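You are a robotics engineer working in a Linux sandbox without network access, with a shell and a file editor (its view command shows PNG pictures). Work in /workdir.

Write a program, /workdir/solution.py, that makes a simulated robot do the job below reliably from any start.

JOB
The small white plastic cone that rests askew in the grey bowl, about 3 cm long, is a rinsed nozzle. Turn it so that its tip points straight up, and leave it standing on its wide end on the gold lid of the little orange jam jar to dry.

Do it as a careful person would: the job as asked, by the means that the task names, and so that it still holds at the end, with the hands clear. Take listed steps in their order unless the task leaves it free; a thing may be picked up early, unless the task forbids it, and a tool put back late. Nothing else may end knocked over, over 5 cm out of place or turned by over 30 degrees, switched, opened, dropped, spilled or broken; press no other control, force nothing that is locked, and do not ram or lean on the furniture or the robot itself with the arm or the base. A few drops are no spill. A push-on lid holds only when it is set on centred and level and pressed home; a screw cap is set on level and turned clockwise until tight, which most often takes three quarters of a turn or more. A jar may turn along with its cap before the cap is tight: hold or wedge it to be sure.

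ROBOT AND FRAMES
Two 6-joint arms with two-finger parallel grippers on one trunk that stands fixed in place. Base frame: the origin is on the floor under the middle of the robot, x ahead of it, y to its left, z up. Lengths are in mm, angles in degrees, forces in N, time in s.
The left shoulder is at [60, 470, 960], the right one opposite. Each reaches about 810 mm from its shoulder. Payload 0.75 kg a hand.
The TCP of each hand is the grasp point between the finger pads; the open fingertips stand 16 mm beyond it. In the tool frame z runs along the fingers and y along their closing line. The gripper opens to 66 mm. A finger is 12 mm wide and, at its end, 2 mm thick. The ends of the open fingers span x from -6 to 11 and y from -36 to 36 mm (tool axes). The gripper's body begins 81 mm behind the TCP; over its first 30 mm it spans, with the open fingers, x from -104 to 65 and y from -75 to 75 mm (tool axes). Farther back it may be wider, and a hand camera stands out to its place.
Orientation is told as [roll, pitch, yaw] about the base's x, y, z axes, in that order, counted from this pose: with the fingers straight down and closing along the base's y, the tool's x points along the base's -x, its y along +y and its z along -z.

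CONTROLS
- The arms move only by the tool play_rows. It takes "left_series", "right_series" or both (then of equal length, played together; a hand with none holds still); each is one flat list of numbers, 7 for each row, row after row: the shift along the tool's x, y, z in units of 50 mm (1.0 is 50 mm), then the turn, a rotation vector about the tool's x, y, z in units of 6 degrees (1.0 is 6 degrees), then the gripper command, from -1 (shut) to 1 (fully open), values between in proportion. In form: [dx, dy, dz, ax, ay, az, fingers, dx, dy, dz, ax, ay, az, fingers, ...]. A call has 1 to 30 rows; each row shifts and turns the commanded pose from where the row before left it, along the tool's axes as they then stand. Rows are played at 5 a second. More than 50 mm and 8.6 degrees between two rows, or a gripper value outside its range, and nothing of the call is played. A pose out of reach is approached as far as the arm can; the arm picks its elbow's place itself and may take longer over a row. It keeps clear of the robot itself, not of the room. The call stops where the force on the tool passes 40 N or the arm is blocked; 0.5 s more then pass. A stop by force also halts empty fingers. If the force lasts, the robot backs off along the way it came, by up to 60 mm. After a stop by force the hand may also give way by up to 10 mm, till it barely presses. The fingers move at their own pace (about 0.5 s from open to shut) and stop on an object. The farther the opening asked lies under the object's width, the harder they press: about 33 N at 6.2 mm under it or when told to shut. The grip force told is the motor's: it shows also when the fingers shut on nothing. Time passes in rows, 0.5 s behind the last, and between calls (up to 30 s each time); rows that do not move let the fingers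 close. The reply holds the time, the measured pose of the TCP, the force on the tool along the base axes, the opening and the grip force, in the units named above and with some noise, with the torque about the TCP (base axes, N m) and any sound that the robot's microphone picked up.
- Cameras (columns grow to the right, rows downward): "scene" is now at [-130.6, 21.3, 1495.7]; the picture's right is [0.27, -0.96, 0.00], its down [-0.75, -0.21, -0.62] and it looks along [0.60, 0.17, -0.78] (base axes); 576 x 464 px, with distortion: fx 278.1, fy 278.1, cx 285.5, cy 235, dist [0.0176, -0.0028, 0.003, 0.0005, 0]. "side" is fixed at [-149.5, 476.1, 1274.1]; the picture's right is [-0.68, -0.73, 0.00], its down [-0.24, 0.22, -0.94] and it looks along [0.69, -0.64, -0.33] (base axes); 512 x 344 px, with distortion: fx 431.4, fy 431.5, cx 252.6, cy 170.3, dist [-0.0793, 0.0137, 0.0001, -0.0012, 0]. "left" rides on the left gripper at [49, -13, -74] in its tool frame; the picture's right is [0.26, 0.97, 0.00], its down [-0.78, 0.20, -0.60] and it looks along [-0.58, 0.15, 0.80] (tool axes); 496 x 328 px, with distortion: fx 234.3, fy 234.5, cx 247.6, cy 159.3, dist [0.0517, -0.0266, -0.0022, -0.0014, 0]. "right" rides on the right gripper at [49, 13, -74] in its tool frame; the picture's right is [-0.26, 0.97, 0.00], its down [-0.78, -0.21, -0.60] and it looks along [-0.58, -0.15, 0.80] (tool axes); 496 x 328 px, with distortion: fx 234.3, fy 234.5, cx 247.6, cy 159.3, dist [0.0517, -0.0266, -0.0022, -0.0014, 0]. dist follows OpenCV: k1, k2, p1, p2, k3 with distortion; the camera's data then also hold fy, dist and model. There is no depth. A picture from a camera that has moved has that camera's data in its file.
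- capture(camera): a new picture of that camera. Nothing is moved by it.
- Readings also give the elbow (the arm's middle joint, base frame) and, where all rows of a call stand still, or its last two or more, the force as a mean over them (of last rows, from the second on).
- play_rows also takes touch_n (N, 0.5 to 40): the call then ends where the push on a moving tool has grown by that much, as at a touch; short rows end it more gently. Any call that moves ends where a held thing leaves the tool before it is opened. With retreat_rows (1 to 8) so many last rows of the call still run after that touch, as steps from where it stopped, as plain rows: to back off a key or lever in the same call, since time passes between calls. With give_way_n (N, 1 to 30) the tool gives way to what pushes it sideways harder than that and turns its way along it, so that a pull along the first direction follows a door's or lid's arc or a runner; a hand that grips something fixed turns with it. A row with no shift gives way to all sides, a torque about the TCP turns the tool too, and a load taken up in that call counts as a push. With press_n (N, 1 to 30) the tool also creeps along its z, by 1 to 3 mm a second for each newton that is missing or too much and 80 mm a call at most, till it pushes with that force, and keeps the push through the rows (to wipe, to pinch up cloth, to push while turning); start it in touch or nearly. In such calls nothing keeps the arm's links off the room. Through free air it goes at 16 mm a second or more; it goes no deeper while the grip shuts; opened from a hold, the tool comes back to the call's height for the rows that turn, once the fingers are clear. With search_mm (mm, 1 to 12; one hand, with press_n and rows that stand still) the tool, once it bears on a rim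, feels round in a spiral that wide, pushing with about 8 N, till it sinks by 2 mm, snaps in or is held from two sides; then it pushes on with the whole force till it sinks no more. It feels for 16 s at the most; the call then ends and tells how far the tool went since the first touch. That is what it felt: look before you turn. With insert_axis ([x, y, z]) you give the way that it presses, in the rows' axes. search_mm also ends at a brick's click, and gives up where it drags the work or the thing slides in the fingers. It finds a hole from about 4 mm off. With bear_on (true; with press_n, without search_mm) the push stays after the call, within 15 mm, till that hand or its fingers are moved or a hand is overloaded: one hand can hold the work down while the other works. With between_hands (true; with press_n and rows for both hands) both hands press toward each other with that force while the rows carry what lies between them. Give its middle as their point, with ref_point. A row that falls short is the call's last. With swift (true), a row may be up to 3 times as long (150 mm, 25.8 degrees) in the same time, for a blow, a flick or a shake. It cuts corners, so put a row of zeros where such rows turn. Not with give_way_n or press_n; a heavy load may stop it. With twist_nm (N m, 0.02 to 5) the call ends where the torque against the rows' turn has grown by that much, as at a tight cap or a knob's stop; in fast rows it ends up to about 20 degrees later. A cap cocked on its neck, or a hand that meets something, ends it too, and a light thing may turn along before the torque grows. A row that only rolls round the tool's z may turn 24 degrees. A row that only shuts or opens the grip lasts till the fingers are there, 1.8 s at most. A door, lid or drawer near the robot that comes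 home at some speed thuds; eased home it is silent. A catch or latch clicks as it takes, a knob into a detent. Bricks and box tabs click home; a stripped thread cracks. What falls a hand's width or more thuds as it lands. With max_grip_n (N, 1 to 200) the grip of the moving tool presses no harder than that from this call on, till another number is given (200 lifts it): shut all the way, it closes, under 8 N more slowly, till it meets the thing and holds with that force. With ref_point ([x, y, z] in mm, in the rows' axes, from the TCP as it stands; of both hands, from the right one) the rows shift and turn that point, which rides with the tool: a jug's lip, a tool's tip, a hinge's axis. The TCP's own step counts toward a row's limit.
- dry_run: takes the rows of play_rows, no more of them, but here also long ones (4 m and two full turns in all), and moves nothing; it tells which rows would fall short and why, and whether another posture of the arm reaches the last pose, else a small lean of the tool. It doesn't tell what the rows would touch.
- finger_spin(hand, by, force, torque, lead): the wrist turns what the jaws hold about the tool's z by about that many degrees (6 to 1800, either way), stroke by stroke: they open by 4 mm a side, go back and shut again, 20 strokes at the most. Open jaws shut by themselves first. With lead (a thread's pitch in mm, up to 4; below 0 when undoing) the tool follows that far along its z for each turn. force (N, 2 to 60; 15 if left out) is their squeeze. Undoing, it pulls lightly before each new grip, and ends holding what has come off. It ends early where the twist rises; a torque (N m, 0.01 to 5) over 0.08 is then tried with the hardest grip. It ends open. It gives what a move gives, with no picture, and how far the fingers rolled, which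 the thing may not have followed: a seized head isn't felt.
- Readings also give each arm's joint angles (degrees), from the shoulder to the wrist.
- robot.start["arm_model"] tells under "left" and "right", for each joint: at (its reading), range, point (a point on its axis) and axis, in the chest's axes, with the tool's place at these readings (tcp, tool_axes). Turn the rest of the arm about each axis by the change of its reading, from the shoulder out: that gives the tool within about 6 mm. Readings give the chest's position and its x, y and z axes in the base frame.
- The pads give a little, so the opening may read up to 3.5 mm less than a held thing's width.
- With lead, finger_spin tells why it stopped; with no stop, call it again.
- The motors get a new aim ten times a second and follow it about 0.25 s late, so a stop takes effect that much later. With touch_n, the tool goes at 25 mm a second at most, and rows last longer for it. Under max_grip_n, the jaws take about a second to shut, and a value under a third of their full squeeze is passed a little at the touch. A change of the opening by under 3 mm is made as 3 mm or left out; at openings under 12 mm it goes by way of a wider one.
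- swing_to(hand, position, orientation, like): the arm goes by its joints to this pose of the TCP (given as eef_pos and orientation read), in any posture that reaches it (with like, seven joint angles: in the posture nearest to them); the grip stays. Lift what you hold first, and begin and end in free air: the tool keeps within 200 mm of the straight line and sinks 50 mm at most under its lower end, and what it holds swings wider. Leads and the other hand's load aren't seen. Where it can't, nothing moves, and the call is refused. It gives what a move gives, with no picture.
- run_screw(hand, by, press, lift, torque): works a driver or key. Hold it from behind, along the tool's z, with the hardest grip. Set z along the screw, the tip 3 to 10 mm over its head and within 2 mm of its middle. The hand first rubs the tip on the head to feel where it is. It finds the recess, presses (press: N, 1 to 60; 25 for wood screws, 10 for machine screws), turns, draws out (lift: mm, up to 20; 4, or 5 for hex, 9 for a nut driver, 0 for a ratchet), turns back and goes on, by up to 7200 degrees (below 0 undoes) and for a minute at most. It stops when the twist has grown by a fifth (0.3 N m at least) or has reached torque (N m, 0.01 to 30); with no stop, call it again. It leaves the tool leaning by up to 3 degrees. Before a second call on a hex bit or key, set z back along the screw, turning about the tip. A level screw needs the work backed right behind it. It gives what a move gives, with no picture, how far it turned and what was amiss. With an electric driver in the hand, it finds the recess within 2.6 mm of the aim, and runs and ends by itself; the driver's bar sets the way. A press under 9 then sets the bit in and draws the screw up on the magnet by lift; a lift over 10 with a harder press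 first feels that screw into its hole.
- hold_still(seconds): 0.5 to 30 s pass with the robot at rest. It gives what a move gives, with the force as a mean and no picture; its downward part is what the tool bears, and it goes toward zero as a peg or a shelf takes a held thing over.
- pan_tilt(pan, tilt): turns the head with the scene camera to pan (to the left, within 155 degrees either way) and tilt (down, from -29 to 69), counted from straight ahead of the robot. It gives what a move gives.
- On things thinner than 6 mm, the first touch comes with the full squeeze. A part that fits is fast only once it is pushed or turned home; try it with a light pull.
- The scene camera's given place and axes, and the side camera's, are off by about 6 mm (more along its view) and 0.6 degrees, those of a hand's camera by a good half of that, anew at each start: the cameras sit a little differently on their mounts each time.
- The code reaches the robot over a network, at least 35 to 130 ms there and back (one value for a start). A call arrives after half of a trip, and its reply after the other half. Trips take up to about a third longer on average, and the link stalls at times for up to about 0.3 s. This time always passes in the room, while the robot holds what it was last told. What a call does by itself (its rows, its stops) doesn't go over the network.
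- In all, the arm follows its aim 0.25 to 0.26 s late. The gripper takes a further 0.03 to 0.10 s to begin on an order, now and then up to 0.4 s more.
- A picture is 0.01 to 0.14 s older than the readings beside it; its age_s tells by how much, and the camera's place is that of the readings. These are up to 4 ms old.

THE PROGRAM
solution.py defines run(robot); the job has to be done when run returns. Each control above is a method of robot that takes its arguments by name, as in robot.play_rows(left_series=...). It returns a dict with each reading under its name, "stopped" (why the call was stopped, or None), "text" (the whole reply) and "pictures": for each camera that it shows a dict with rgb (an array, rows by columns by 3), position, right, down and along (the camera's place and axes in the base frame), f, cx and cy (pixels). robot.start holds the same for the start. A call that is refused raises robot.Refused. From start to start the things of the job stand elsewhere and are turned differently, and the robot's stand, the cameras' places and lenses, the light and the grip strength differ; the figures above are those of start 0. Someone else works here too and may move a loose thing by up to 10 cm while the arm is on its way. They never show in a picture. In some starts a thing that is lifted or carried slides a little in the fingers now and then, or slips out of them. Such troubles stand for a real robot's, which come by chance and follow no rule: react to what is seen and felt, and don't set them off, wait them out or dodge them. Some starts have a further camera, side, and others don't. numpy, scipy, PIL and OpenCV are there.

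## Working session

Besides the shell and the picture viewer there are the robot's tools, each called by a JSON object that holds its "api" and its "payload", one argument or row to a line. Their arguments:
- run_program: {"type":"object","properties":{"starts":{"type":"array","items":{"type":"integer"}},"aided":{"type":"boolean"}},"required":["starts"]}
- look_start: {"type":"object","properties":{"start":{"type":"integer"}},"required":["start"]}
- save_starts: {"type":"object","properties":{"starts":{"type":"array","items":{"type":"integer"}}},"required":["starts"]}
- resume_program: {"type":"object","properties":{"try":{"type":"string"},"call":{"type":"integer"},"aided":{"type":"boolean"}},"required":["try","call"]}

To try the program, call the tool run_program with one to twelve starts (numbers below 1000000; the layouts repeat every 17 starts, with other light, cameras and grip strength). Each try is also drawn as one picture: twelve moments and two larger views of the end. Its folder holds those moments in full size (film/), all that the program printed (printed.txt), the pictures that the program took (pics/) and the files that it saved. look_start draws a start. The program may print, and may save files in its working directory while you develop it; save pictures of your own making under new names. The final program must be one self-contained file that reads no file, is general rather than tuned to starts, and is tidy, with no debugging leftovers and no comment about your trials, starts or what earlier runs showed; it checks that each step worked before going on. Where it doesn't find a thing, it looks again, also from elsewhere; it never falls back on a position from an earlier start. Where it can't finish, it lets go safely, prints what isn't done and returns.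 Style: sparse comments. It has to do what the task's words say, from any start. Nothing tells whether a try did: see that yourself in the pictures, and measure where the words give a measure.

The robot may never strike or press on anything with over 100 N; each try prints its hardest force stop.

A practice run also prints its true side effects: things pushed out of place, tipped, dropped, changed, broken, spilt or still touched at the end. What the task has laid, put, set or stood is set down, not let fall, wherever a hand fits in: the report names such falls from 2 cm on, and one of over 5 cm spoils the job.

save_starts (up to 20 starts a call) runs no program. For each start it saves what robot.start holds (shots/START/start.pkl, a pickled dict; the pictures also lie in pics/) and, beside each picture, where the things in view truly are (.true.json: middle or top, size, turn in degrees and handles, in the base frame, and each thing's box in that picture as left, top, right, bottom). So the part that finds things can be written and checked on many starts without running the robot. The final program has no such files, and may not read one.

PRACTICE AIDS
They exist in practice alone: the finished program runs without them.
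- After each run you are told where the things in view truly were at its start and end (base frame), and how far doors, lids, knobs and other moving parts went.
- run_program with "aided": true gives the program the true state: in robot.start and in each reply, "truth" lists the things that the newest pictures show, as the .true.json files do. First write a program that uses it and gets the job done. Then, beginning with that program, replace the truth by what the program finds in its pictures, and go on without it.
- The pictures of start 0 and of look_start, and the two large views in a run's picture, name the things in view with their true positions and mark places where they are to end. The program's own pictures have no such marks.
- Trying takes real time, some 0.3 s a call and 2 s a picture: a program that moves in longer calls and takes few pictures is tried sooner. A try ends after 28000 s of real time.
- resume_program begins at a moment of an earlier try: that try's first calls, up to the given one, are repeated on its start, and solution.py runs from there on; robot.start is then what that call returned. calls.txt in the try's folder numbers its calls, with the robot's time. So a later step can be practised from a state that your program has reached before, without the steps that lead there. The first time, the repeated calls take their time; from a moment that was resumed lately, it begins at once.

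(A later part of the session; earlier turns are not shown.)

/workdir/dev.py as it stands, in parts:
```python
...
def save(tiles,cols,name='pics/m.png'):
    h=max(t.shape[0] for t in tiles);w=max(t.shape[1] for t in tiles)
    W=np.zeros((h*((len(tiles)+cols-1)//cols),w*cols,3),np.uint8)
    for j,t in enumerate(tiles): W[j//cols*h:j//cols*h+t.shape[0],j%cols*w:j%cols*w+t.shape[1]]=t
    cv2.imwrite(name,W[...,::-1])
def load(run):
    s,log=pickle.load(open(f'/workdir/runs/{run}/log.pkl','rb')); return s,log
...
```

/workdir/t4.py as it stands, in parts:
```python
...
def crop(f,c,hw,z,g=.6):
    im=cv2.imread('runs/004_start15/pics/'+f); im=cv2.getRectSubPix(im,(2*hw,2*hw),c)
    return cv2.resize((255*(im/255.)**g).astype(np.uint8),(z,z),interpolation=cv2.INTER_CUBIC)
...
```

{"api": "run_program", "payload": {
  "starts": [152,153,154,155,156,157,158,159,160,161,162,163]
}}

```text
start 152: the program ran to its end; ended at 96 s after 47 calls; force stops 0; side effects: none; picture: runs/029_start152/film.png
truly, at the start (base frame, mm): sealant nozzle middle [466.0, 203.0, 873.0], turned 179.0 degrees; apricot jam jar middle [474.0, 48.0, 872.0], turned -30.0 degrees; bowl middle [460.0, 228.0, 880.0], turned 180.0 degrees; hob power key middle [466.0, -308.0, 856.0], slid to -0.0 (shut 0.0, open 2.0); back ring key middle [466.0, -363.0, 856.0], slid to -0.0 (shut 0.0, open 2.0)
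truly, at the end (base frame, mm): sealant nozzle middle [476.0, 48.0, 907.0], turned 58.0 degrees; apricot jam jar middle [475.0, 48.0, 872.0], turned -30.0 degrees; hob minus key middle [466.0, -473.0, 856.0], slid to -0.0 (shut 0.0, open 2.0); front ring key middle [466.0, -418.0, 856.0], slid to -0.0 (shut 0.0, open 2.0); hob plus key middle [466.0, -528.0, 856.0], slid to -0.0 (shut 0.0, open 2.0); back ring key middle [466.0, -363.0, 856.0], slid to -0.0 (shut 0.0, open 2.0); hob power key middle [466.0, -308.0, 856.0], slid to -0.0 (shut 0.0, open 2.0); bowl middle [460.0, 228.0, 880.0], turned 180.0 degrees
truly, parts that move: hob power key slides from 0 (shut) to 2 (open) mm: -0 at the start, -0 to -0 on the way, -0 at the end; back ring key slides from 0 (shut) to 2 (open) mm: -0 at the start, -0 to -0 on the way, -0 at the end; hob minus key slides from 0 (shut) to 2 (open) mm: -0 at the start, -0 to -0 on the way, -0 at the end; front ring key slides from 0 (shut) to 2 (open) mm: -0 at the start, -0 to -0 on the way, -0 at the end; tap spout turns from -28 (shut) to 28 (open) degrees: 0 at the start, 0 to 0 on the way, 0 at the end; hob plus key slides from 0 (shut) to 2 (open) mm: -0 at the start, -0 to -0 on the way, -0 at the end
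The nozzle stands on the lid.

start 153: the program ran to its end; ended at 103 s after 52 calls; force stops 0; side effects: none; picture: runs/029_start153/film.png
truly, at the start (base frame, mm): sealant nozzle middle [466.0, 174.0, 873.0], turned 179.0 degrees; apricot jam jar middle [447.0, -78.0, 872.0], turned -70.0 degrees; bowl middle [460.0, 199.0, 880.0], turned 180.0 degrees; hob power key middle [466.0, -358.0, 856.0], slid to -0.0 (shut 0.0, open 2.0); back ring key middle [466.0, -413.0, 856.0], slid to -0.0 (shut 0.0, open 2.0)
truly, at the end (base frame, mm): sealant nozzle middle [446.0, -77.0, 907.0], turned 34.0 degrees; apricot jam jar middle [447.0, -78.0, 872.0], turned -70.0 degrees; front ring key middle [466.0, -468.0, 856.0], slid to -0.0 (shut 0.0, open 2.0); back ring key middle [466.0, -413.0, 856.0], slid to -0.0 (shut 0.0, open 2.0); hob minus key middle [466.0, -523.0, 856.0], slid to -0.0 (shut 0.0, open 2.0); hob power key middle [466.0, -358.0, 856.0], slid to -0.0 (shut 0.0, open 2.0); hob plus key middle [466.0, -578.0, 856.0], slid to -0.0 (shut 0.0, open 2.0); bowl middle [460.0, 199.0, 880.0], turned 180.0 degrees
truly, parts that move: hob power key slides from 0 (shut) to 2 (open) mm: -0 at the start, -0 to -0 on the way, -0 at the end; back ring key slides from 0 (shut) to 2 (open) mm: -0 at the start, -0 to -0 on the way, -0 at the end; front ring key slides from 0 (shut) to 2 (open) mm: -0 at the start, -0 to -0 on the way, -0 at the end; hob minus key slides from 0 (shut) to 2 (open) mm: -0 at the start, -0 to -0 on the way, -0 at the end; hob plus key slides from 0 (shut) to 2 (open) mm: -0 at the start, -0 to -0 on the way, -0 at the end; tap spout turns from -28 (shut) to 28 (open) degrees: 0 at the start,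 0 to 0 on the way, 0 at the end; cutlery drawer slides from 0 (shut) to 350 (open) mm: 0 at the start, 0 to 0 on the way, 0 at the end
The nozzle stands on the lid.

start 154: the program ran to its end; ended at 101 s after 51 calls; force stops 0; side effects: none; picture: runs/029_start154/film.png
truly, at the start (base frame, mm): sealant nozzle middle [416.0, 219.0, 873.0], turned 179.0 degrees; apricot jam jar middle [462.0, 74.0, 872.0], turned 49.0 degrees; bowl middle [410.0, 244.0, 880.0], turned -180.0 degrees; hob power key middle [416.0, -308.0, 856.0], slid to -0.0 (shut 0.0, open 2.0); back ring key middle [416.0, -363.0, 856.0], slid to -0.0 (shut 0.0, open 2.0)
truly, at the end (base frame, mm): sealant nozzle middle [463.0, 73.0, 907.0], turned 61.0 degrees; apricot jam jar middle [462.0, 74.0, 872.0], turned 49.0 degrees; hob minus key middle [416.0, -473.0, 856.0], slid to -0.0 (shut 0.0, open 2.0); front ring key middle [416.0, -418.0, 856.0], slid to -0.0 (shut 0.0, open 2.0); hob plus key middle [416.0, -528.0, 856.0], slid to -0.0 (shut 0.0, open 2.0); back ring key middle [416.0, -363.0, 856.0], slid to -0.0 (shut 0.0, open 2.0); hob power key middle [416.0, -308.0, 856.0], slid to -0.0 (shut 0.0, open 2.0); bowl middle [410.0, 244.0, 880.0], turned -180.0 degrees; cutlery drawer middle [488.0, -377.0, 712.0], slid to 0.0 (shut 0.0, open 350.0)
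truly, parts that move: hob power key slides from 0 (shut) to 2 (open) mm: -0 at the start, -0 to -0 on the way, -0 at the end; back ring key slides from 0 (shut) to 2 (open) mm: -0 at the start, -0 to -0 on the way, -0 at the end; hob minus key slides from 0 (shut) to 2 (open) mm: -0 at the start, -0 to -0 on the way, -0 at the end; front ring key slides from 0 (shut) to 2 (open) mm: -0 at the start, -0 to -0 on the way, -0 at the end; hob plus key slides from 0 (shut) to 2 (open) mm: -0 at the start, -0 to -0 on the way, -0 at the end; cutlery drawer slides from 0 (shut) to 350 (open) mm: 0 at the start, 0 to 0 on the way, 0 at the end; tap spout turns from -28 (shut) to 28 (open) degrees: 0 at the start, 0 to 0 on the way, 0 at the end
The nozzle stands on the lid.

start 155: the program ran to its end; ended at 125 s after 62 calls; force stops 0; side effects: none; picture: runs/029_start155/film.png
truly, at the start (base frame, mm): sealant nozzle middle [416.0, 202.0, 873.0], turned 179.0 degrees; apricot jam jar middle [394.0, 55.0, 872.0], turned 174.0 degrees; bowl middle [410.0, 227.0, 880.0], turned 180.0 degrees; hob power key middle [416.0, -308.0, 856.0], slid to -0.0 (shut 0.0, open 2.0); back ring key middle [416.0, -363.0, 856.0], slid to -0.0 (shut 0.0, open 2.0)
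truly, at the end (base frame, mm): sealant nozzle middle [395.0, 56.0, 907.0], turned -112.0 degrees; apricot jam jar middle [394.0, 55.0, 872.0], turned 174.0 degrees; hob minus key middle [416.0, -473.0, 856.0], slid to -0.0 (shut 0.0, open 2.0); front ring key middle [416.0, -418.0, 856.0], slid to -0.0 (shut 0.0, open 2.0); hob plus key middle [416.0, -528.0, 856.0], slid to -0.0 (shut 0.0, open 2.0); back ring key middle [416.0, -363.0, 856.0], slid to -0.0 (shut 0.0, open 2.0); hob power key middle [416.0, -308.0, 856.0], slid to -0.0 (shut 0.0, open 2.0); bowl middle [410.0, 228.0, 880.0], turned 180.0 degrees; cutlery drawer middle [488.0, -377.0, 712.0], slid to 0.0 (shut 0.0, open 350.0)
truly, parts that move: hob power key slides from 0 (shut) to 2 (open) mm: -0 at the start, -0 to -0 on the way, -0 at the end; back ring key slides from 0 (shut) to 2 (open) mm: -0 at the start, -0 to -0 on the way, -0 at the end; hob minus key slides from 0 (shut) to 2 (open) mm: -0 at the start, -0 to -0 on the way, -0 at the end; front ring key slides from 0 (shut) to 2 (open) mm: -0 at the start, -0 to -0 on the way, -0 at the end; hob plus key slides from 0 (shut) to 2 (open) mm: -0 at the start, -0 to -0 on the way, -0 at the end; cutlery drawer slides from 0 (shut) to 350 (open) mm: 0 at the start, 0 to 0 on the way, 0 at the end; tap spout turns from -28 (shut) to 28 (open) degrees: 0 at the start, 0 to 0 on the way, 0 at the end
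Setback: the nozzle has moved.
The nozzle stands on the lid.

start 156: the program ran to its end; ended at 94 s after 51 calls; force stops 0; side effects: none; picture: runs/029_start156/film.png
truly, at the start (base frame, mm): sealant nozzle middle [466.0, -114.0, 873.0], turned 179.0 degrees; apricot jam jar middle [501.0, -196.0, 872.0], turned 157.0 degrees; bowl middle [460.0, -89.0, 880.0], turned 180.0 degrees; hob power key middle [466.0, -308.0, 856.0], slid to -0.0 (shut 0.0, open 2.0); back ring key middle [466.0, -363.0, 856.0], slid to -0.0 (shut 0.0, open 2.0); front ring key middle [466.0, -418.0, 856.0], slid to -0.0 (shut 0.0, open 2.0)
truly, at the end (base frame, mm): sealant nozzle middle [503.0, -195.0, 907.0], turned 79.0 degrees; apricot jam jar middle [501.0, -196.0, 872.0], turned 157.0 degrees; hob minus key middle [466.0, -473.0, 856.0], slid to -0.0 (shut 0.0, open 2.0); front ring key middle [466.0, -418.0, 856.0], slid to -0.0 (shut 0.0, open 2.0); hob plus key middle [466.0, -528.0, 856.0], slid to -0.0 (shut 0.0, open 2.0); back ring key middle [466.0, -363.0, 856.0], slid to -0.0 (shut 0.0, open 2.0)
truly, parts that move: hob power key slides from 0 (shut) to 2 (open) mm: -0 at the start, -0 to -0 on the way, -0 at the end; back ring key slides from 0 (shut) to 2 (open) mm: -0 at the start, -0 to -0 on the way, -0 at the end; front ring key slides from 0 (shut) to 2 (open) mm: -0 at the start, -0 to -0 on the way, -0 at the end; cutlery drawer slides from 0 (shut) to 350 (open) mm: 0 at the start, 0 to 0 on the way, 0 at the end; right sink cupboard door turns from 0 (shut) to 100 (open) degrees: 0 at the start, 0 to 0 on the way, 0 at the end; hob minus key slides from 0 (shut) to 2 (open) mm: -0 at the start, -0 to -0 on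 the way, -0 at the end; hob plus key slides from 0 (shut) to 2 (open) mm: -0 at the start, -0 to -0 on the way, -0 at the end
The nozzle stands on the lid.

start 157: the program ran to its end; ended at 96 s after 52 calls; force stops 0; side effects: none; picture: runs/029_start157/film.png
truly, at the start (base frame, mm): sealant nozzle middle [366.0, -12.0, 873.0], turned 179.0 degrees; apricot jam jar middle [261.0, -155.0, 872.0], turned -10.0 degrees; bowl middle [360.0, 13.0, 880.0], turned -180.0 degrees; hob power key middle [366.0, -258.0, 856.0], slid to -0.0 (shut 0.0, open 2.0); back ring key middle [366.0, -313.0, 856.0], slid to -0.0 (shut 0.0, open 2.0); front ring key middle [366.0, -368.0, 856.0], slid to -0.0 (shut 0.0, open 2.0); hob minus key middle [366.0, -423.0, 856.0], slid to -0.0 (shut 0.0, open 2.0); hob plus key middle [366.0, -478.0, 856.0], slid to -0.0 (shut 0.0, open 2.0); cutlery drawer middle [438.0, -327.0, 712.0], slid to 0.0 (shut 0.0, open 350.0); dish rack middle [703.0, 38.0, 988.0], turned -90.0 degrees
truly, at the end (base frame, mm): sealant nozzle middle [261.0, -155.0, 907.0], turned 75.0 degrees; apricot jam jar middle [261.0, -155.0, 872.0], turned -11.0 degrees; hob minus key middle [366.0, -423.0, 856.0], slid to -0.0 (shut 0.0, open 2.0); hob plus key middle [366.0, -478.0, 856.0], slid to -0.0 (shut 0.0, open 2.0); front ring key middle [366.0, -368.0, 856.0], slid to -0.0 (shut 0.0, open 2.0); back ring key middle [366.0, -313.0, 856.0], slid to -0.0 (shut 0.0, open 2.0); hob power key middle [366.0, -258.0, 856.0], slid to -0.0 (shut 0.0, open 2.0); cutlery drawer middle [438.0, -327.0, 712.0], slid to 0.0 (shut 0.0, open 350.0); tap spout middle [714.0, 523.0, 902.0], turned to 0.0 degrees (shut -28.0, open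 28.0)
truly, parts that move: hob power key slides from 0 (shut) to 2 (open) mm: -0 at the start, -0 to -0 on the way, -0 at the end; back ring key slides from 0 (shut) to 2 (open) mm: -0 at the start, -0 to -0 on the way, -0 at the end; front ring key slides from 0 (shut) to 2 (open) mm: -0 at the start, -0 to -0 on the way, -0 at the end; hob minus key slides from 0 (shut) to 2 (open) mm: -0 at the start, -0 to -0 on the way, -0 at the end; hob plus key slides from 0 (shut) to 2 (open) mm: -0 at the start, -0 to -0 on the way, -0 at the end; cutlery drawer slides from 0 (shut) to 350 (open) mm: 0 at the start, 0 to 0 on the way, 0 at the end; tap spout turns from -28 (shut) to 28 (open) degrees: 0 at the start, 0 to 0 on the way, 0 at the end; right sink cupboard door turns from 0 (shut) to 100 (open) degrees: 0 at the start, 0 to 0 on the way, 0 at the end
The nozzle stands on the lid.

start 158: the program ran to its end; ended at 91 s after 50 calls; force stops 0; side effects: none; picture: runs/029_start158/film.png
truly, at the start (base frame, mm): sealant nozzle middle [466.0, -84.0, 873.0], turned 179.0 degrees; apricot jam jar middle [355.0, -118.0, 872.0], turned -83.0 degrees; bowl middle [460.0, -59.0, 880.0], turned -180.0 degrees; hob power key middle [466.0, -258.0, 856.0], slid to -0.0 (shut 0.0, open 2.0); back ring key middle [466.0, -313.0, 856.0], slid to -0.0 (shut 0.0, open 2.0); front ring key middle [466.0, -368.0, 856.0], slid to -0.0 (shut 0.0, open 2.0); hob minus key middle [466.0, -423.0, 856.0], slid to -0.0 (shut 0.0, open 2.0); hob plus key middle [466.0, -478.0, 856.0], slid to -0.0 (shut 0.0, open 2.0)
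truly, at the end (base frame, mm): sealant nozzle middle [355.0, -117.0, 907.0], turned 97.0 degrees; apricot jam jar middle [355.0, -118.0, 872.0], turned -83.0 degrees; hob minus key middle [466.0, -423.0, 856.0], slid to -0.0 (shut 0.0, open 2.0); hob plus key middle [466.0, -478.0, 856.0], slid to -0.0 (shut 0.0, open 2.0); front ring key middle [466.0, -368.0, 856.0], slid to -0.0 (shut 0.0, open 2.0); back ring key middle [466.0, -313.0, 856.0], slid to -0.0 (shut 0.0, open 2.0); hob power key middle [466.0, -258.0, 856.0], slid to -0.0 (shut 0.0, open 2.0)
truly, parts that move: hob power key slides from 0 (shut) to 2 (open) mm: -0 at the start, -0 to -0 on the way, -0 at the end; back ring key slides from 0 (shut) to 2 (open) mm: -0 at the start, -0 to -0 on the way, -0 at the end; front ring key slides from 0 (shut) to 2 (open) mm: -0 at the start, -0 to -0 on the way, -0 at the end; hob minus key slides from 0 (shut) to 2 (open) mm: -0 at the start, -0 to -0 on the way, -0 at the end; hob plus key slides from 0 (shut) to 2 (open) mm: -0 at the start, -0 to -0 on the way, -0 at the end; cutlery drawer slides from 0 (shut) to 350 (open) mm: 0 at the start, 0 to 0 on the way, 0 at the end
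The nozzle stands on the lid.

start 159: the program ran to its end; ended at 100 s after 49 calls; force stops 0; side effects: none; picture: runs/029_start159/film.png
truly, at the start (base frame, mm): sealant nozzle middle [426.0, 65.0, 873.0], turned 179.0 degrees; apricot jam jar middle [392.0, -34.0, 872.0], turned -14.0 degrees; bowl middle [420.0, 90.0, 880.0], turned 180.0 degrees; hob power key middle [466.0, -308.0, 856.0], slid to -0.0 (shut 0.0, open 2.0); back ring key middle [466.0, -363.0, 856.0], slid to -0.0 (shut 0.0, open 2.0); front ring key middle [466.0, -418.0, 856.0], slid to -0.0 (shut 0.0, open 2.0)
truly, at the end (base frame, mm): sealant nozzle middle [392.0, -36.0, 907.0], turned 61.0 degrees; apricot jam jar middle [392.0, -34.0, 872.0], turned -14.0 degrees; hob minus key middle [466.0, -473.0, 856.0], slid to -0.0 (shut 0.0, open 2.0); front ring key middle [466.0, -418.0, 856.0], slid to -0.0 (shut 0.0, open 2.0); hob plus key middle [466.0, -528.0, 856.0], slid to -0.0 (shut 0.0, open 2.0); back ring key middle [466.0, -363.0, 856.0], slid to -0.0 (shut 0.0, open 2.0); hob power key middle [466.0, -308.0, 856.0], slid to -0.0 (shut 0.0, open 2.0); bowl middle [420.0, 90.0, 880.0], turned 180.0 degrees
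truly, parts that move: hob power key slides from 0 (shut) to 2 (open) mm: -0 at the start, -0 to -0 on the way, -0 at the end; back ring key slides from 0 (shut) to 2 (open) mm: -0 at the start, -0 to -0 on the way, -0 at the end; front ring key slides from 0 (shut) to 2 (open) mm: -0 at the start, -0 to -0 on the way, -0 at the end; hob minus key slides from 0 (shut) to 2 (open) mm: -0 at the start, -0 to -0 on the way, -0 at the end; hob plus key slides from 0 (shut) to 2 (open) mm: -0 at the start, -0 to -0 on the way, -0 at the end; right sink cupboard door turns from 0 (shut) to 100 (open) degrees: 0 at the start, 0 to 0 on the way, 0 at the end; cutlery drawer slides from 0 (shut) to 350 (open) mm: 0 at the start, 0 to 0 on the way, 0 at the end
The nozzle stands on the lid.

start 160: the program ran to its end; ended at 103 s after 51 calls; force stops 0; side effects: none; picture: runs/029_start160/film.png
truly, at the start (base frame, mm): sealant nozzle middle [416.0, 38.0, 873.0], turned 179.0 degrees; apricot jam jar middle [349.0, -80.0, 872.0], turned 45.0 degrees; bowl middle [410.0, 63.0, 880.0], turned -180.0 degrees; hob power key middle [416.0, -258.0, 856.0], slid to -0.0 (shut 0.0, open 2.0); back ring key middle [416.0, -313.0, 856.0], slid to -0.0 (shut 0.0, open 2.0); front ring key middle [416.0, -368.0, 856.0], slid to -0.0 (shut 0.0, open 2.0); hob minus key middle [416.0, -423.0, 856.0], slid to -0.0 (shut 0.0, open 2.0); hob plus key middle [416.0, -478.0, 856.0], slid to -0.0 (shut 0.0, open 2.0)
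truly, at the end (base frame, mm): sealant nozzle middle [347.0, -79.0, 907.0], turned 46.0 degrees; apricot jam jar middle [349.0, -81.0, 872.0], turned 45.0 degrees; hob plus key middle [416.0, -478.0, 856.0], slid to -0.0 (shut 0.0, open 2.0); hob minus key middle [416.0, -423.0, 856.0], slid to -0.0 (shut 0.0, open 2.0); front ring key middle [416.0, -368.0, 856.0], slid to -0.0 (shut 0.0, open 2.0); back ring key middle [416.0, -313.0, 856.0], slid to -0.0 (shut 0.0, open 2.0); hob power key middle [416.0, -258.0, 856.0], slid to -0.0 (shut 0.0, open 2.0)
truly, parts that move: hob power key slides from 0 (shut) to 2 (open) mm: -0 at the start, -0 to -0 on the way, -0 at the end; back ring key slides from 0 (shut) to 2 (open) mm: -0 at the start, -0 to -0 on the way, -0 at the end; front ring key slides from 0 (shut) to 2 (open) mm: -0 at the start, -0 to -0 on the way, -0 at the end; hob minus key slides from 0 (shut) to 2 (open) mm: -0 at the start, -0 to -0 on the way, -0 at the end; hob plus key slides from 0 (shut) to 2 (open) mm: -0 at the start, -0 to -0 on the way, -0 at the end; cutlery drawer slides from 0 (shut) to 350 (open) mm: 0 at the start, 0 to 0 on the way, 0 at the end; right sink cupboard door turns from 0 (shut) to 100 (open) degrees: 0 at the start, 0 to 0 on the way, 0 at the end
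The nozzle stands on the lid.

start 161: the program ran to its end; ended at 124 s after 67 calls; force stops 0; side effects: none; picture: runs/029_start161/film.png
truly, at the start (base frame, mm): sealant nozzle middle [466.0, 165.0, 873.0], turned 179.0 degrees; apricot jam jar middle [483.0, 51.0, 872.0], turned 147.0 degrees; bowl middle [460.0, 190.0, 880.0], turned -180.0 degrees; hob power key middle [466.0, -358.0, 856.0], slid to -0.0 (shut 0.0, open 2.0); back ring key middle [466.0, -413.0, 856.0], slid to -0.0 (shut 0.0, open 2.0)
truly, at the end (base frame, mm): sealant nozzle middle [482.0, 50.0, 907.0], turned -166.0 degrees; apricot jam jar middle [483.0, 50.0, 872.0], turned 146.0 degrees; front ring key middle [466.0, -468.0, 856.0], slid to -0.0 (shut 0.0, open 2.0); back ring key middle [466.0, -413.0, 856.0], slid to -0.0 (shut 0.0, open 2.0); hob minus key middle [466.0, -523.0, 856.0], slid to -0.0 (shut 0.0, open 2.0); hob power key middle [466.0, -358.0, 856.0], slid to -0.0 (shut 0.0, open 2.0); hob plus key middle [466.0, -578.0, 856.0], slid to -0.0 (shut 0.0, open 2.0); bowl middle [460.0, 190.0, 880.0], turned 180.0 degrees
truly, parts that move: hob power key slides from 0 (shut) to 2 (open) mm: -0 at the start, -0 to -0 on the way, -0 at the end; back ring key slides from 0 (shut) to 2 (open) mm: -0 at the start, -0 to -0 on the way, -0 at the end; front ring key slides from 0 (shut) to 2 (open) mm: -0 at the start, -0 to -0 on the way, -0 at the end; hob minus key slides from 0 (shut) to 2 (open) mm: -0 at the start, -0 to -0 on the way, -0 at the end; hob plus key slides from 0 (shut) to 2 (open) mm: -0 at the start, -0 to -0 on the way, -0 at the end; tap spout turns from -28 (shut) to 28 (open) degrees: 0 at the start,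 0 to 0 on the way, 0 at the end
Setback: the nozzle has moved.
The nozzle stands on the lid.

start 162: the program ran to its end; ended at 122 s after 60 calls; force stops 0; side effects: none; picture: runs/029_start162/film.png
truly, at the start (base frame, mm): sealant nozzle middle [416.0, 183.0, 873.0], turned 179.0 degrees; apricot jam jar middle [456.0, 77.0, 872.0], turned 106.0 degrees; bowl middle [410.0, 208.0, 880.0], turned -180.0 degrees
truly, at the end (base frame, mm): sealant nozzle middle [457.0, 77.0, 907.0], turned 171.0 degrees; apricot jam jar middle [456.0, 77.0, 872.0], turned 106.0 degrees; hob minus key middle [416.0, -473.0, 856.0], slid to -0.0 (shut 0.0, open 2.0); front ring key middle [416.0, -418.0, 856.0], slid to -0.0 (shut 0.0, open 2.0); hob plus key middle [416.0, -528.0, 856.0], slid to -0.0 (shut 0.0, open 2.0); back ring key middle [416.0, -363.0, 856.0], slid to -0.0 (shut 0.0, open 2.0); hob power key middle [416.0, -308.0, 856.0], slid to -0.0 (shut 0.0, open 2.0); bowl middle [410.0, 208.0, 880.0], turned 180.0 degrees; cutlery drawer middle [488.0, -377.0, 712.0], slid to 0.0 (shut 0.0, open 350.0)
truly, parts that move: hob minus key slides from 0 (shut) to 2 (open) mm: -0 at the start, -0 to -0 on the way, -0 at the end; cutlery drawer slides from 0 (shut) to 350 (open) mm: 0 at the start, 0 to 0 on the way, 0 at the end; hob plus key slides from 0 (shut) to 2 (open) mm: -0 at the start, -0 to -0 on the way, -0 at the end; back ring key slides from 0 (shut) to 2 (open) mm: -0 at the start, -0 to -0 on the way, -0 at the end; hob power key slides from 0 (shut) to 2 (open) mm: -0 at the start, -0 to -0 on the way, -0 at the end; tap spout turns from -28 (shut) to 28 (open) degrees: 0 at the start, 0 to 0 on the way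, 0 at the end; front ring key slides from 0 (shut) to 2 (open) mm: -0 at the start, -0 to -0 on the way, -0 at the end
Setback: the nozzle has moved.
The nozzle stands on the lid.

start 163: the program ran to its end; ended at 101 s after 51 calls; force stops 0; side effects: none; picture: runs/029_start163/film.png
truly, at the start (base frame, mm): sealant nozzle middle [366.0, 231.0, 873.0], turned 179.0 degrees; apricot jam jar middle [262.0, -20.0, 872.0], turned -173.0 degrees; bowl middle [360.0, 256.0, 880.0], turned -180.0 degrees; hob power key middle [366.0, -308.0, 856.0], slid to -0.0 (shut 0.0, open 2.0); back ring key middle [366.0, -363.0, 856.0], slid to -0.0 (shut 0.0, open 2.0); front ring key middle [366.0, -418.0, 856.0], slid to -0.0 (shut 0.0, open 2.0); dish rack middle [703.0, -12.0, 988.0], turned -90.0 degrees
truly, at the end (base frame, mm): sealant nozzle middle [263.0, -21.0, 907.0], turned 61.0 degrees; apricot jam jar middle [262.0, -20.0, 872.0], turned -173.0 degrees; hob minus key middle [366.0, -473.0, 856.0], slid to -0.0 (shut 0.0, open 2.0); front ring key middle [366.0, -418.0, 856.0], slid to -0.0 (shut 0.0, open 2.0); hob plus key middle [366.0, -528.0, 856.0], slid to -0.0 (shut 0.0, open 2.0); back ring key middle [366.0, -363.0, 856.0], slid to -0.0 (shut 0.0, open 2.0); hob power key middle [366.0, -308.0, 856.0], slid to -0.0 (shut 0.0, open 2.0); bowl middle [360.0, 256.0, 880.0], turned -180.0 degrees; cutlery drawer middle [438.0, -377.0, 712.0], slid to 0.0 (shut 0.0, open 350.0); tap spout middle [714.0, 473.0, 902.0], turned to 0.0 degrees (shut -28.0, open 28.0)
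truly, parts that move: hob power key slides from 0 (shut) to 2 (open) mm: -0 at the start, -0 to -0 on the way, -0 at the end; back ring key slides from 0 (shut) to 2 (open) mm: -0 at the start, -0 to -0 on the way, -0 at the end; front ring key slides from 0 (shut) to 2 (open) mm: -0 at the start, -0 to -0 on the way, -0 at the end; tap spout turns from -28 (shut) to 28 (open) degrees: 0 at the start, 0 to 0 on the way, 0 at the end; hob minus key slides from 0 (shut) to 2 (open) mm: -0 at the start, -0 to -0 on the way, -0 at the end; hob plus key slides from 0 (shut) to 2 (open) mm: -0 at the start, -0 to -0 on the way, -0 at the end; cutlery drawer slides from 0 (shut) to 350 (open) mm: 0 at the start, 0 to 0 on the way, 0 at the end
The nozzle stands on the lid.
```

View /workdir/runs/029_start161/film.png

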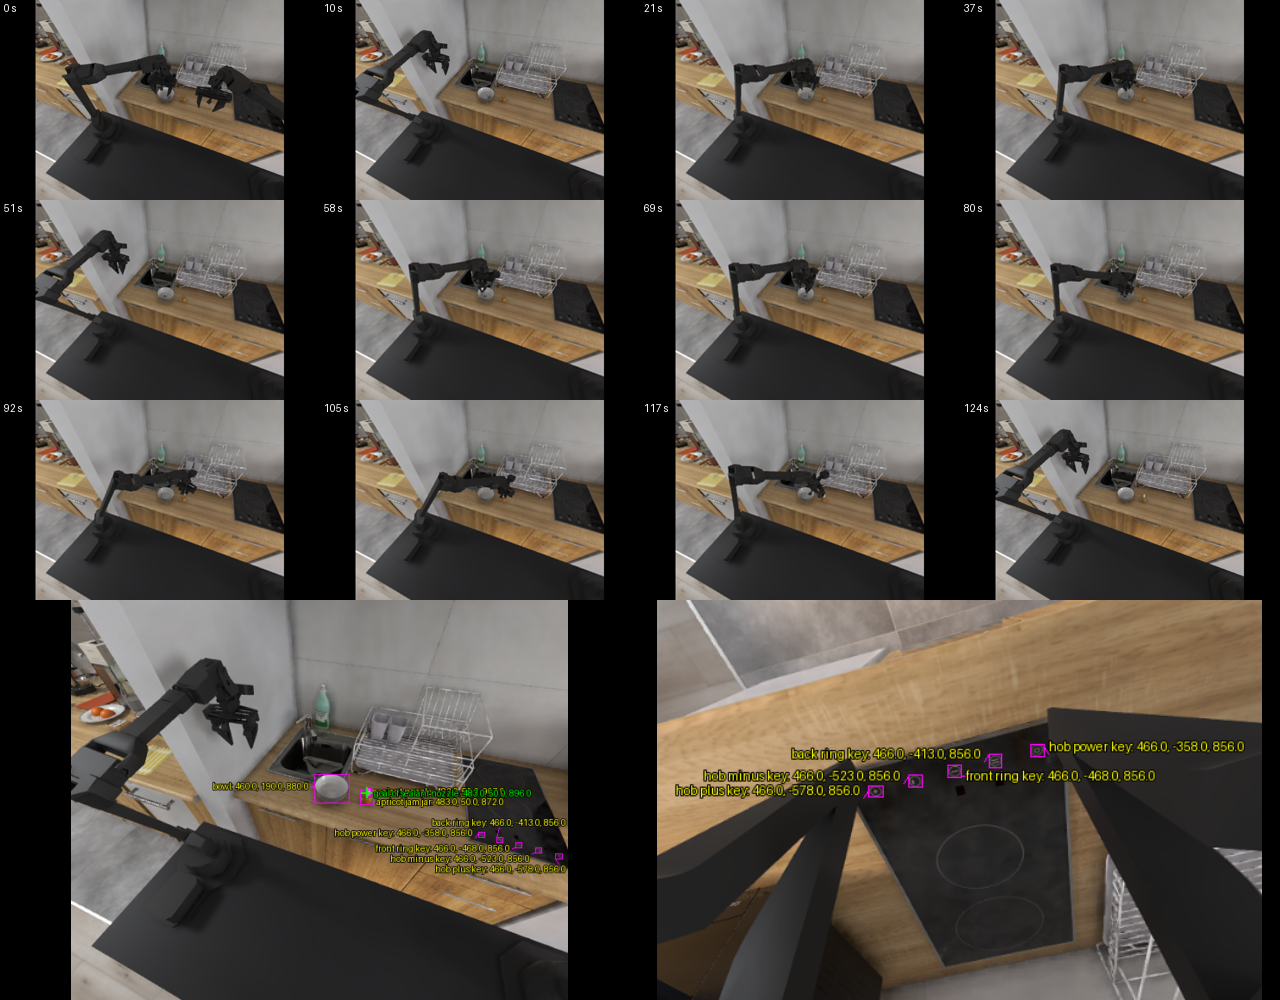

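```bash
cd /workdir && ls runs/029_start161 runs/029_start161/film runs/029_start161/pics | head -80; tail -8 runs/029_start161/calls.txt | cut -c1-200
```

```text
runs/029_start161:
calls.txt
film
film.png
pics
printed.txt
solution.py

runs/029_start161/film:
00_0s.png
01_10s.png
02_21s.png
03_37s.png
04_51s.png
05_58s.png
06_69s.png
07_80s.png
08_92s.png
09_105s.png
10_117s.png
11_124s.png

runs/029_start161/pics:
000_left.json
000_left.png
000_right.json
000_right.png
000_scene.json
000_scene.png
000_side.json
000_side.png
004_scene.json
004_scene.png
006_left.json
006_left.png
012_left.json
012_left.png
017_left.json
017_left.png
024_left.json
024_left.png
028_scene.json
028_scene.png
032_left.json
032_left.png
036_left.json
036_left.png
041_left.json
041_left.png
046_left.json
046_left.png
048_left.json
048_left.png
051_left.json
051_left.png
057_left.json
057_left.png
060_left.json
060_left.png
062_left.json
062_left.png
064_left.json
064_left.png
073_left.json
073_left.png
083_left.json
083_left.png
60 110.5 s play_rows
61 111.7 s play_rows
62 113.0 s play_rows
63 115.2 s play_rows
64 116.5 s play_rows
65 116.6 s capture
66 119.0 s play_rows
67 124.3 s play_rows
```

```bash
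cd /workdir && cat > /tmp/sheet.py <<'E'
import glob, json, re, numpy as np
from PIL import Image, ImageDraw
jar={152:(475,48),153:(447,-78),154:(462,74),155:(394,55),156:(501,-196),157:(261,-155),158:(355,-118),159:(392,-34),160:(349,-81),161:(483,50),162:(456,77),163:(262,-20)}
S=Image.new('RGB',(4*320,3*320))
for i,s in enumerate(jar):
    fs=sorted(f for f in glob.glob(f'runs/029_start{s}/pics/*.png') if re.search(r'_(left|right)\.png',f))
    f=fs[-1]; c=json.load(open(f[:-4]+'.json'))
    p=np.array([*jar[s],900.])-np.array(c['position'])
    z=p@c['along']; u=c['cx']+c['f']*(p@c['right'])/z; v=c['cy']+c['f']*(p@c['down'])/z
    r=c['f']*42/z
    im=Image.open(f).convert('RGB').crop((int(u-r),int(v-r),int(u+r),int(v+r))).resize((320,320),Image.BICUBIC)
    up=np.array([0,0,1.]); d=np.array([up@c['right']-(u-c['cx'])/c['f']*(up@c['along']),up@c['down']-(v-c['cy'])/c['f']*(up@c['along'])])
    im=im.rotate(np.degrees(np.arctan2(d[0],-d[1])),Image.BICUBIC)
    ImageDraw.Draw(im).text((4,4),f'{s} {f.split("/")[-1]}',fill=(255,255,0))
    S.paste(im,(320*(i%4),320*(i//4)))
S.save('/tmp/end_sheet_029.png')
E
python /tmp/sheet.py; for s in 152 153 154 155 156 157 158 159 160 161 162 163; do cmp -s runs/029_start$s/solution.py solution.py && echo -n "same "; done; echo; cat runs/029_start15[25]/printed.txt
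```

```text
same same same same same same same same same same same same 
The nozzle stands on the lid.
Setback: the nozzle has moved.
The nozzle stands on the lid.
```

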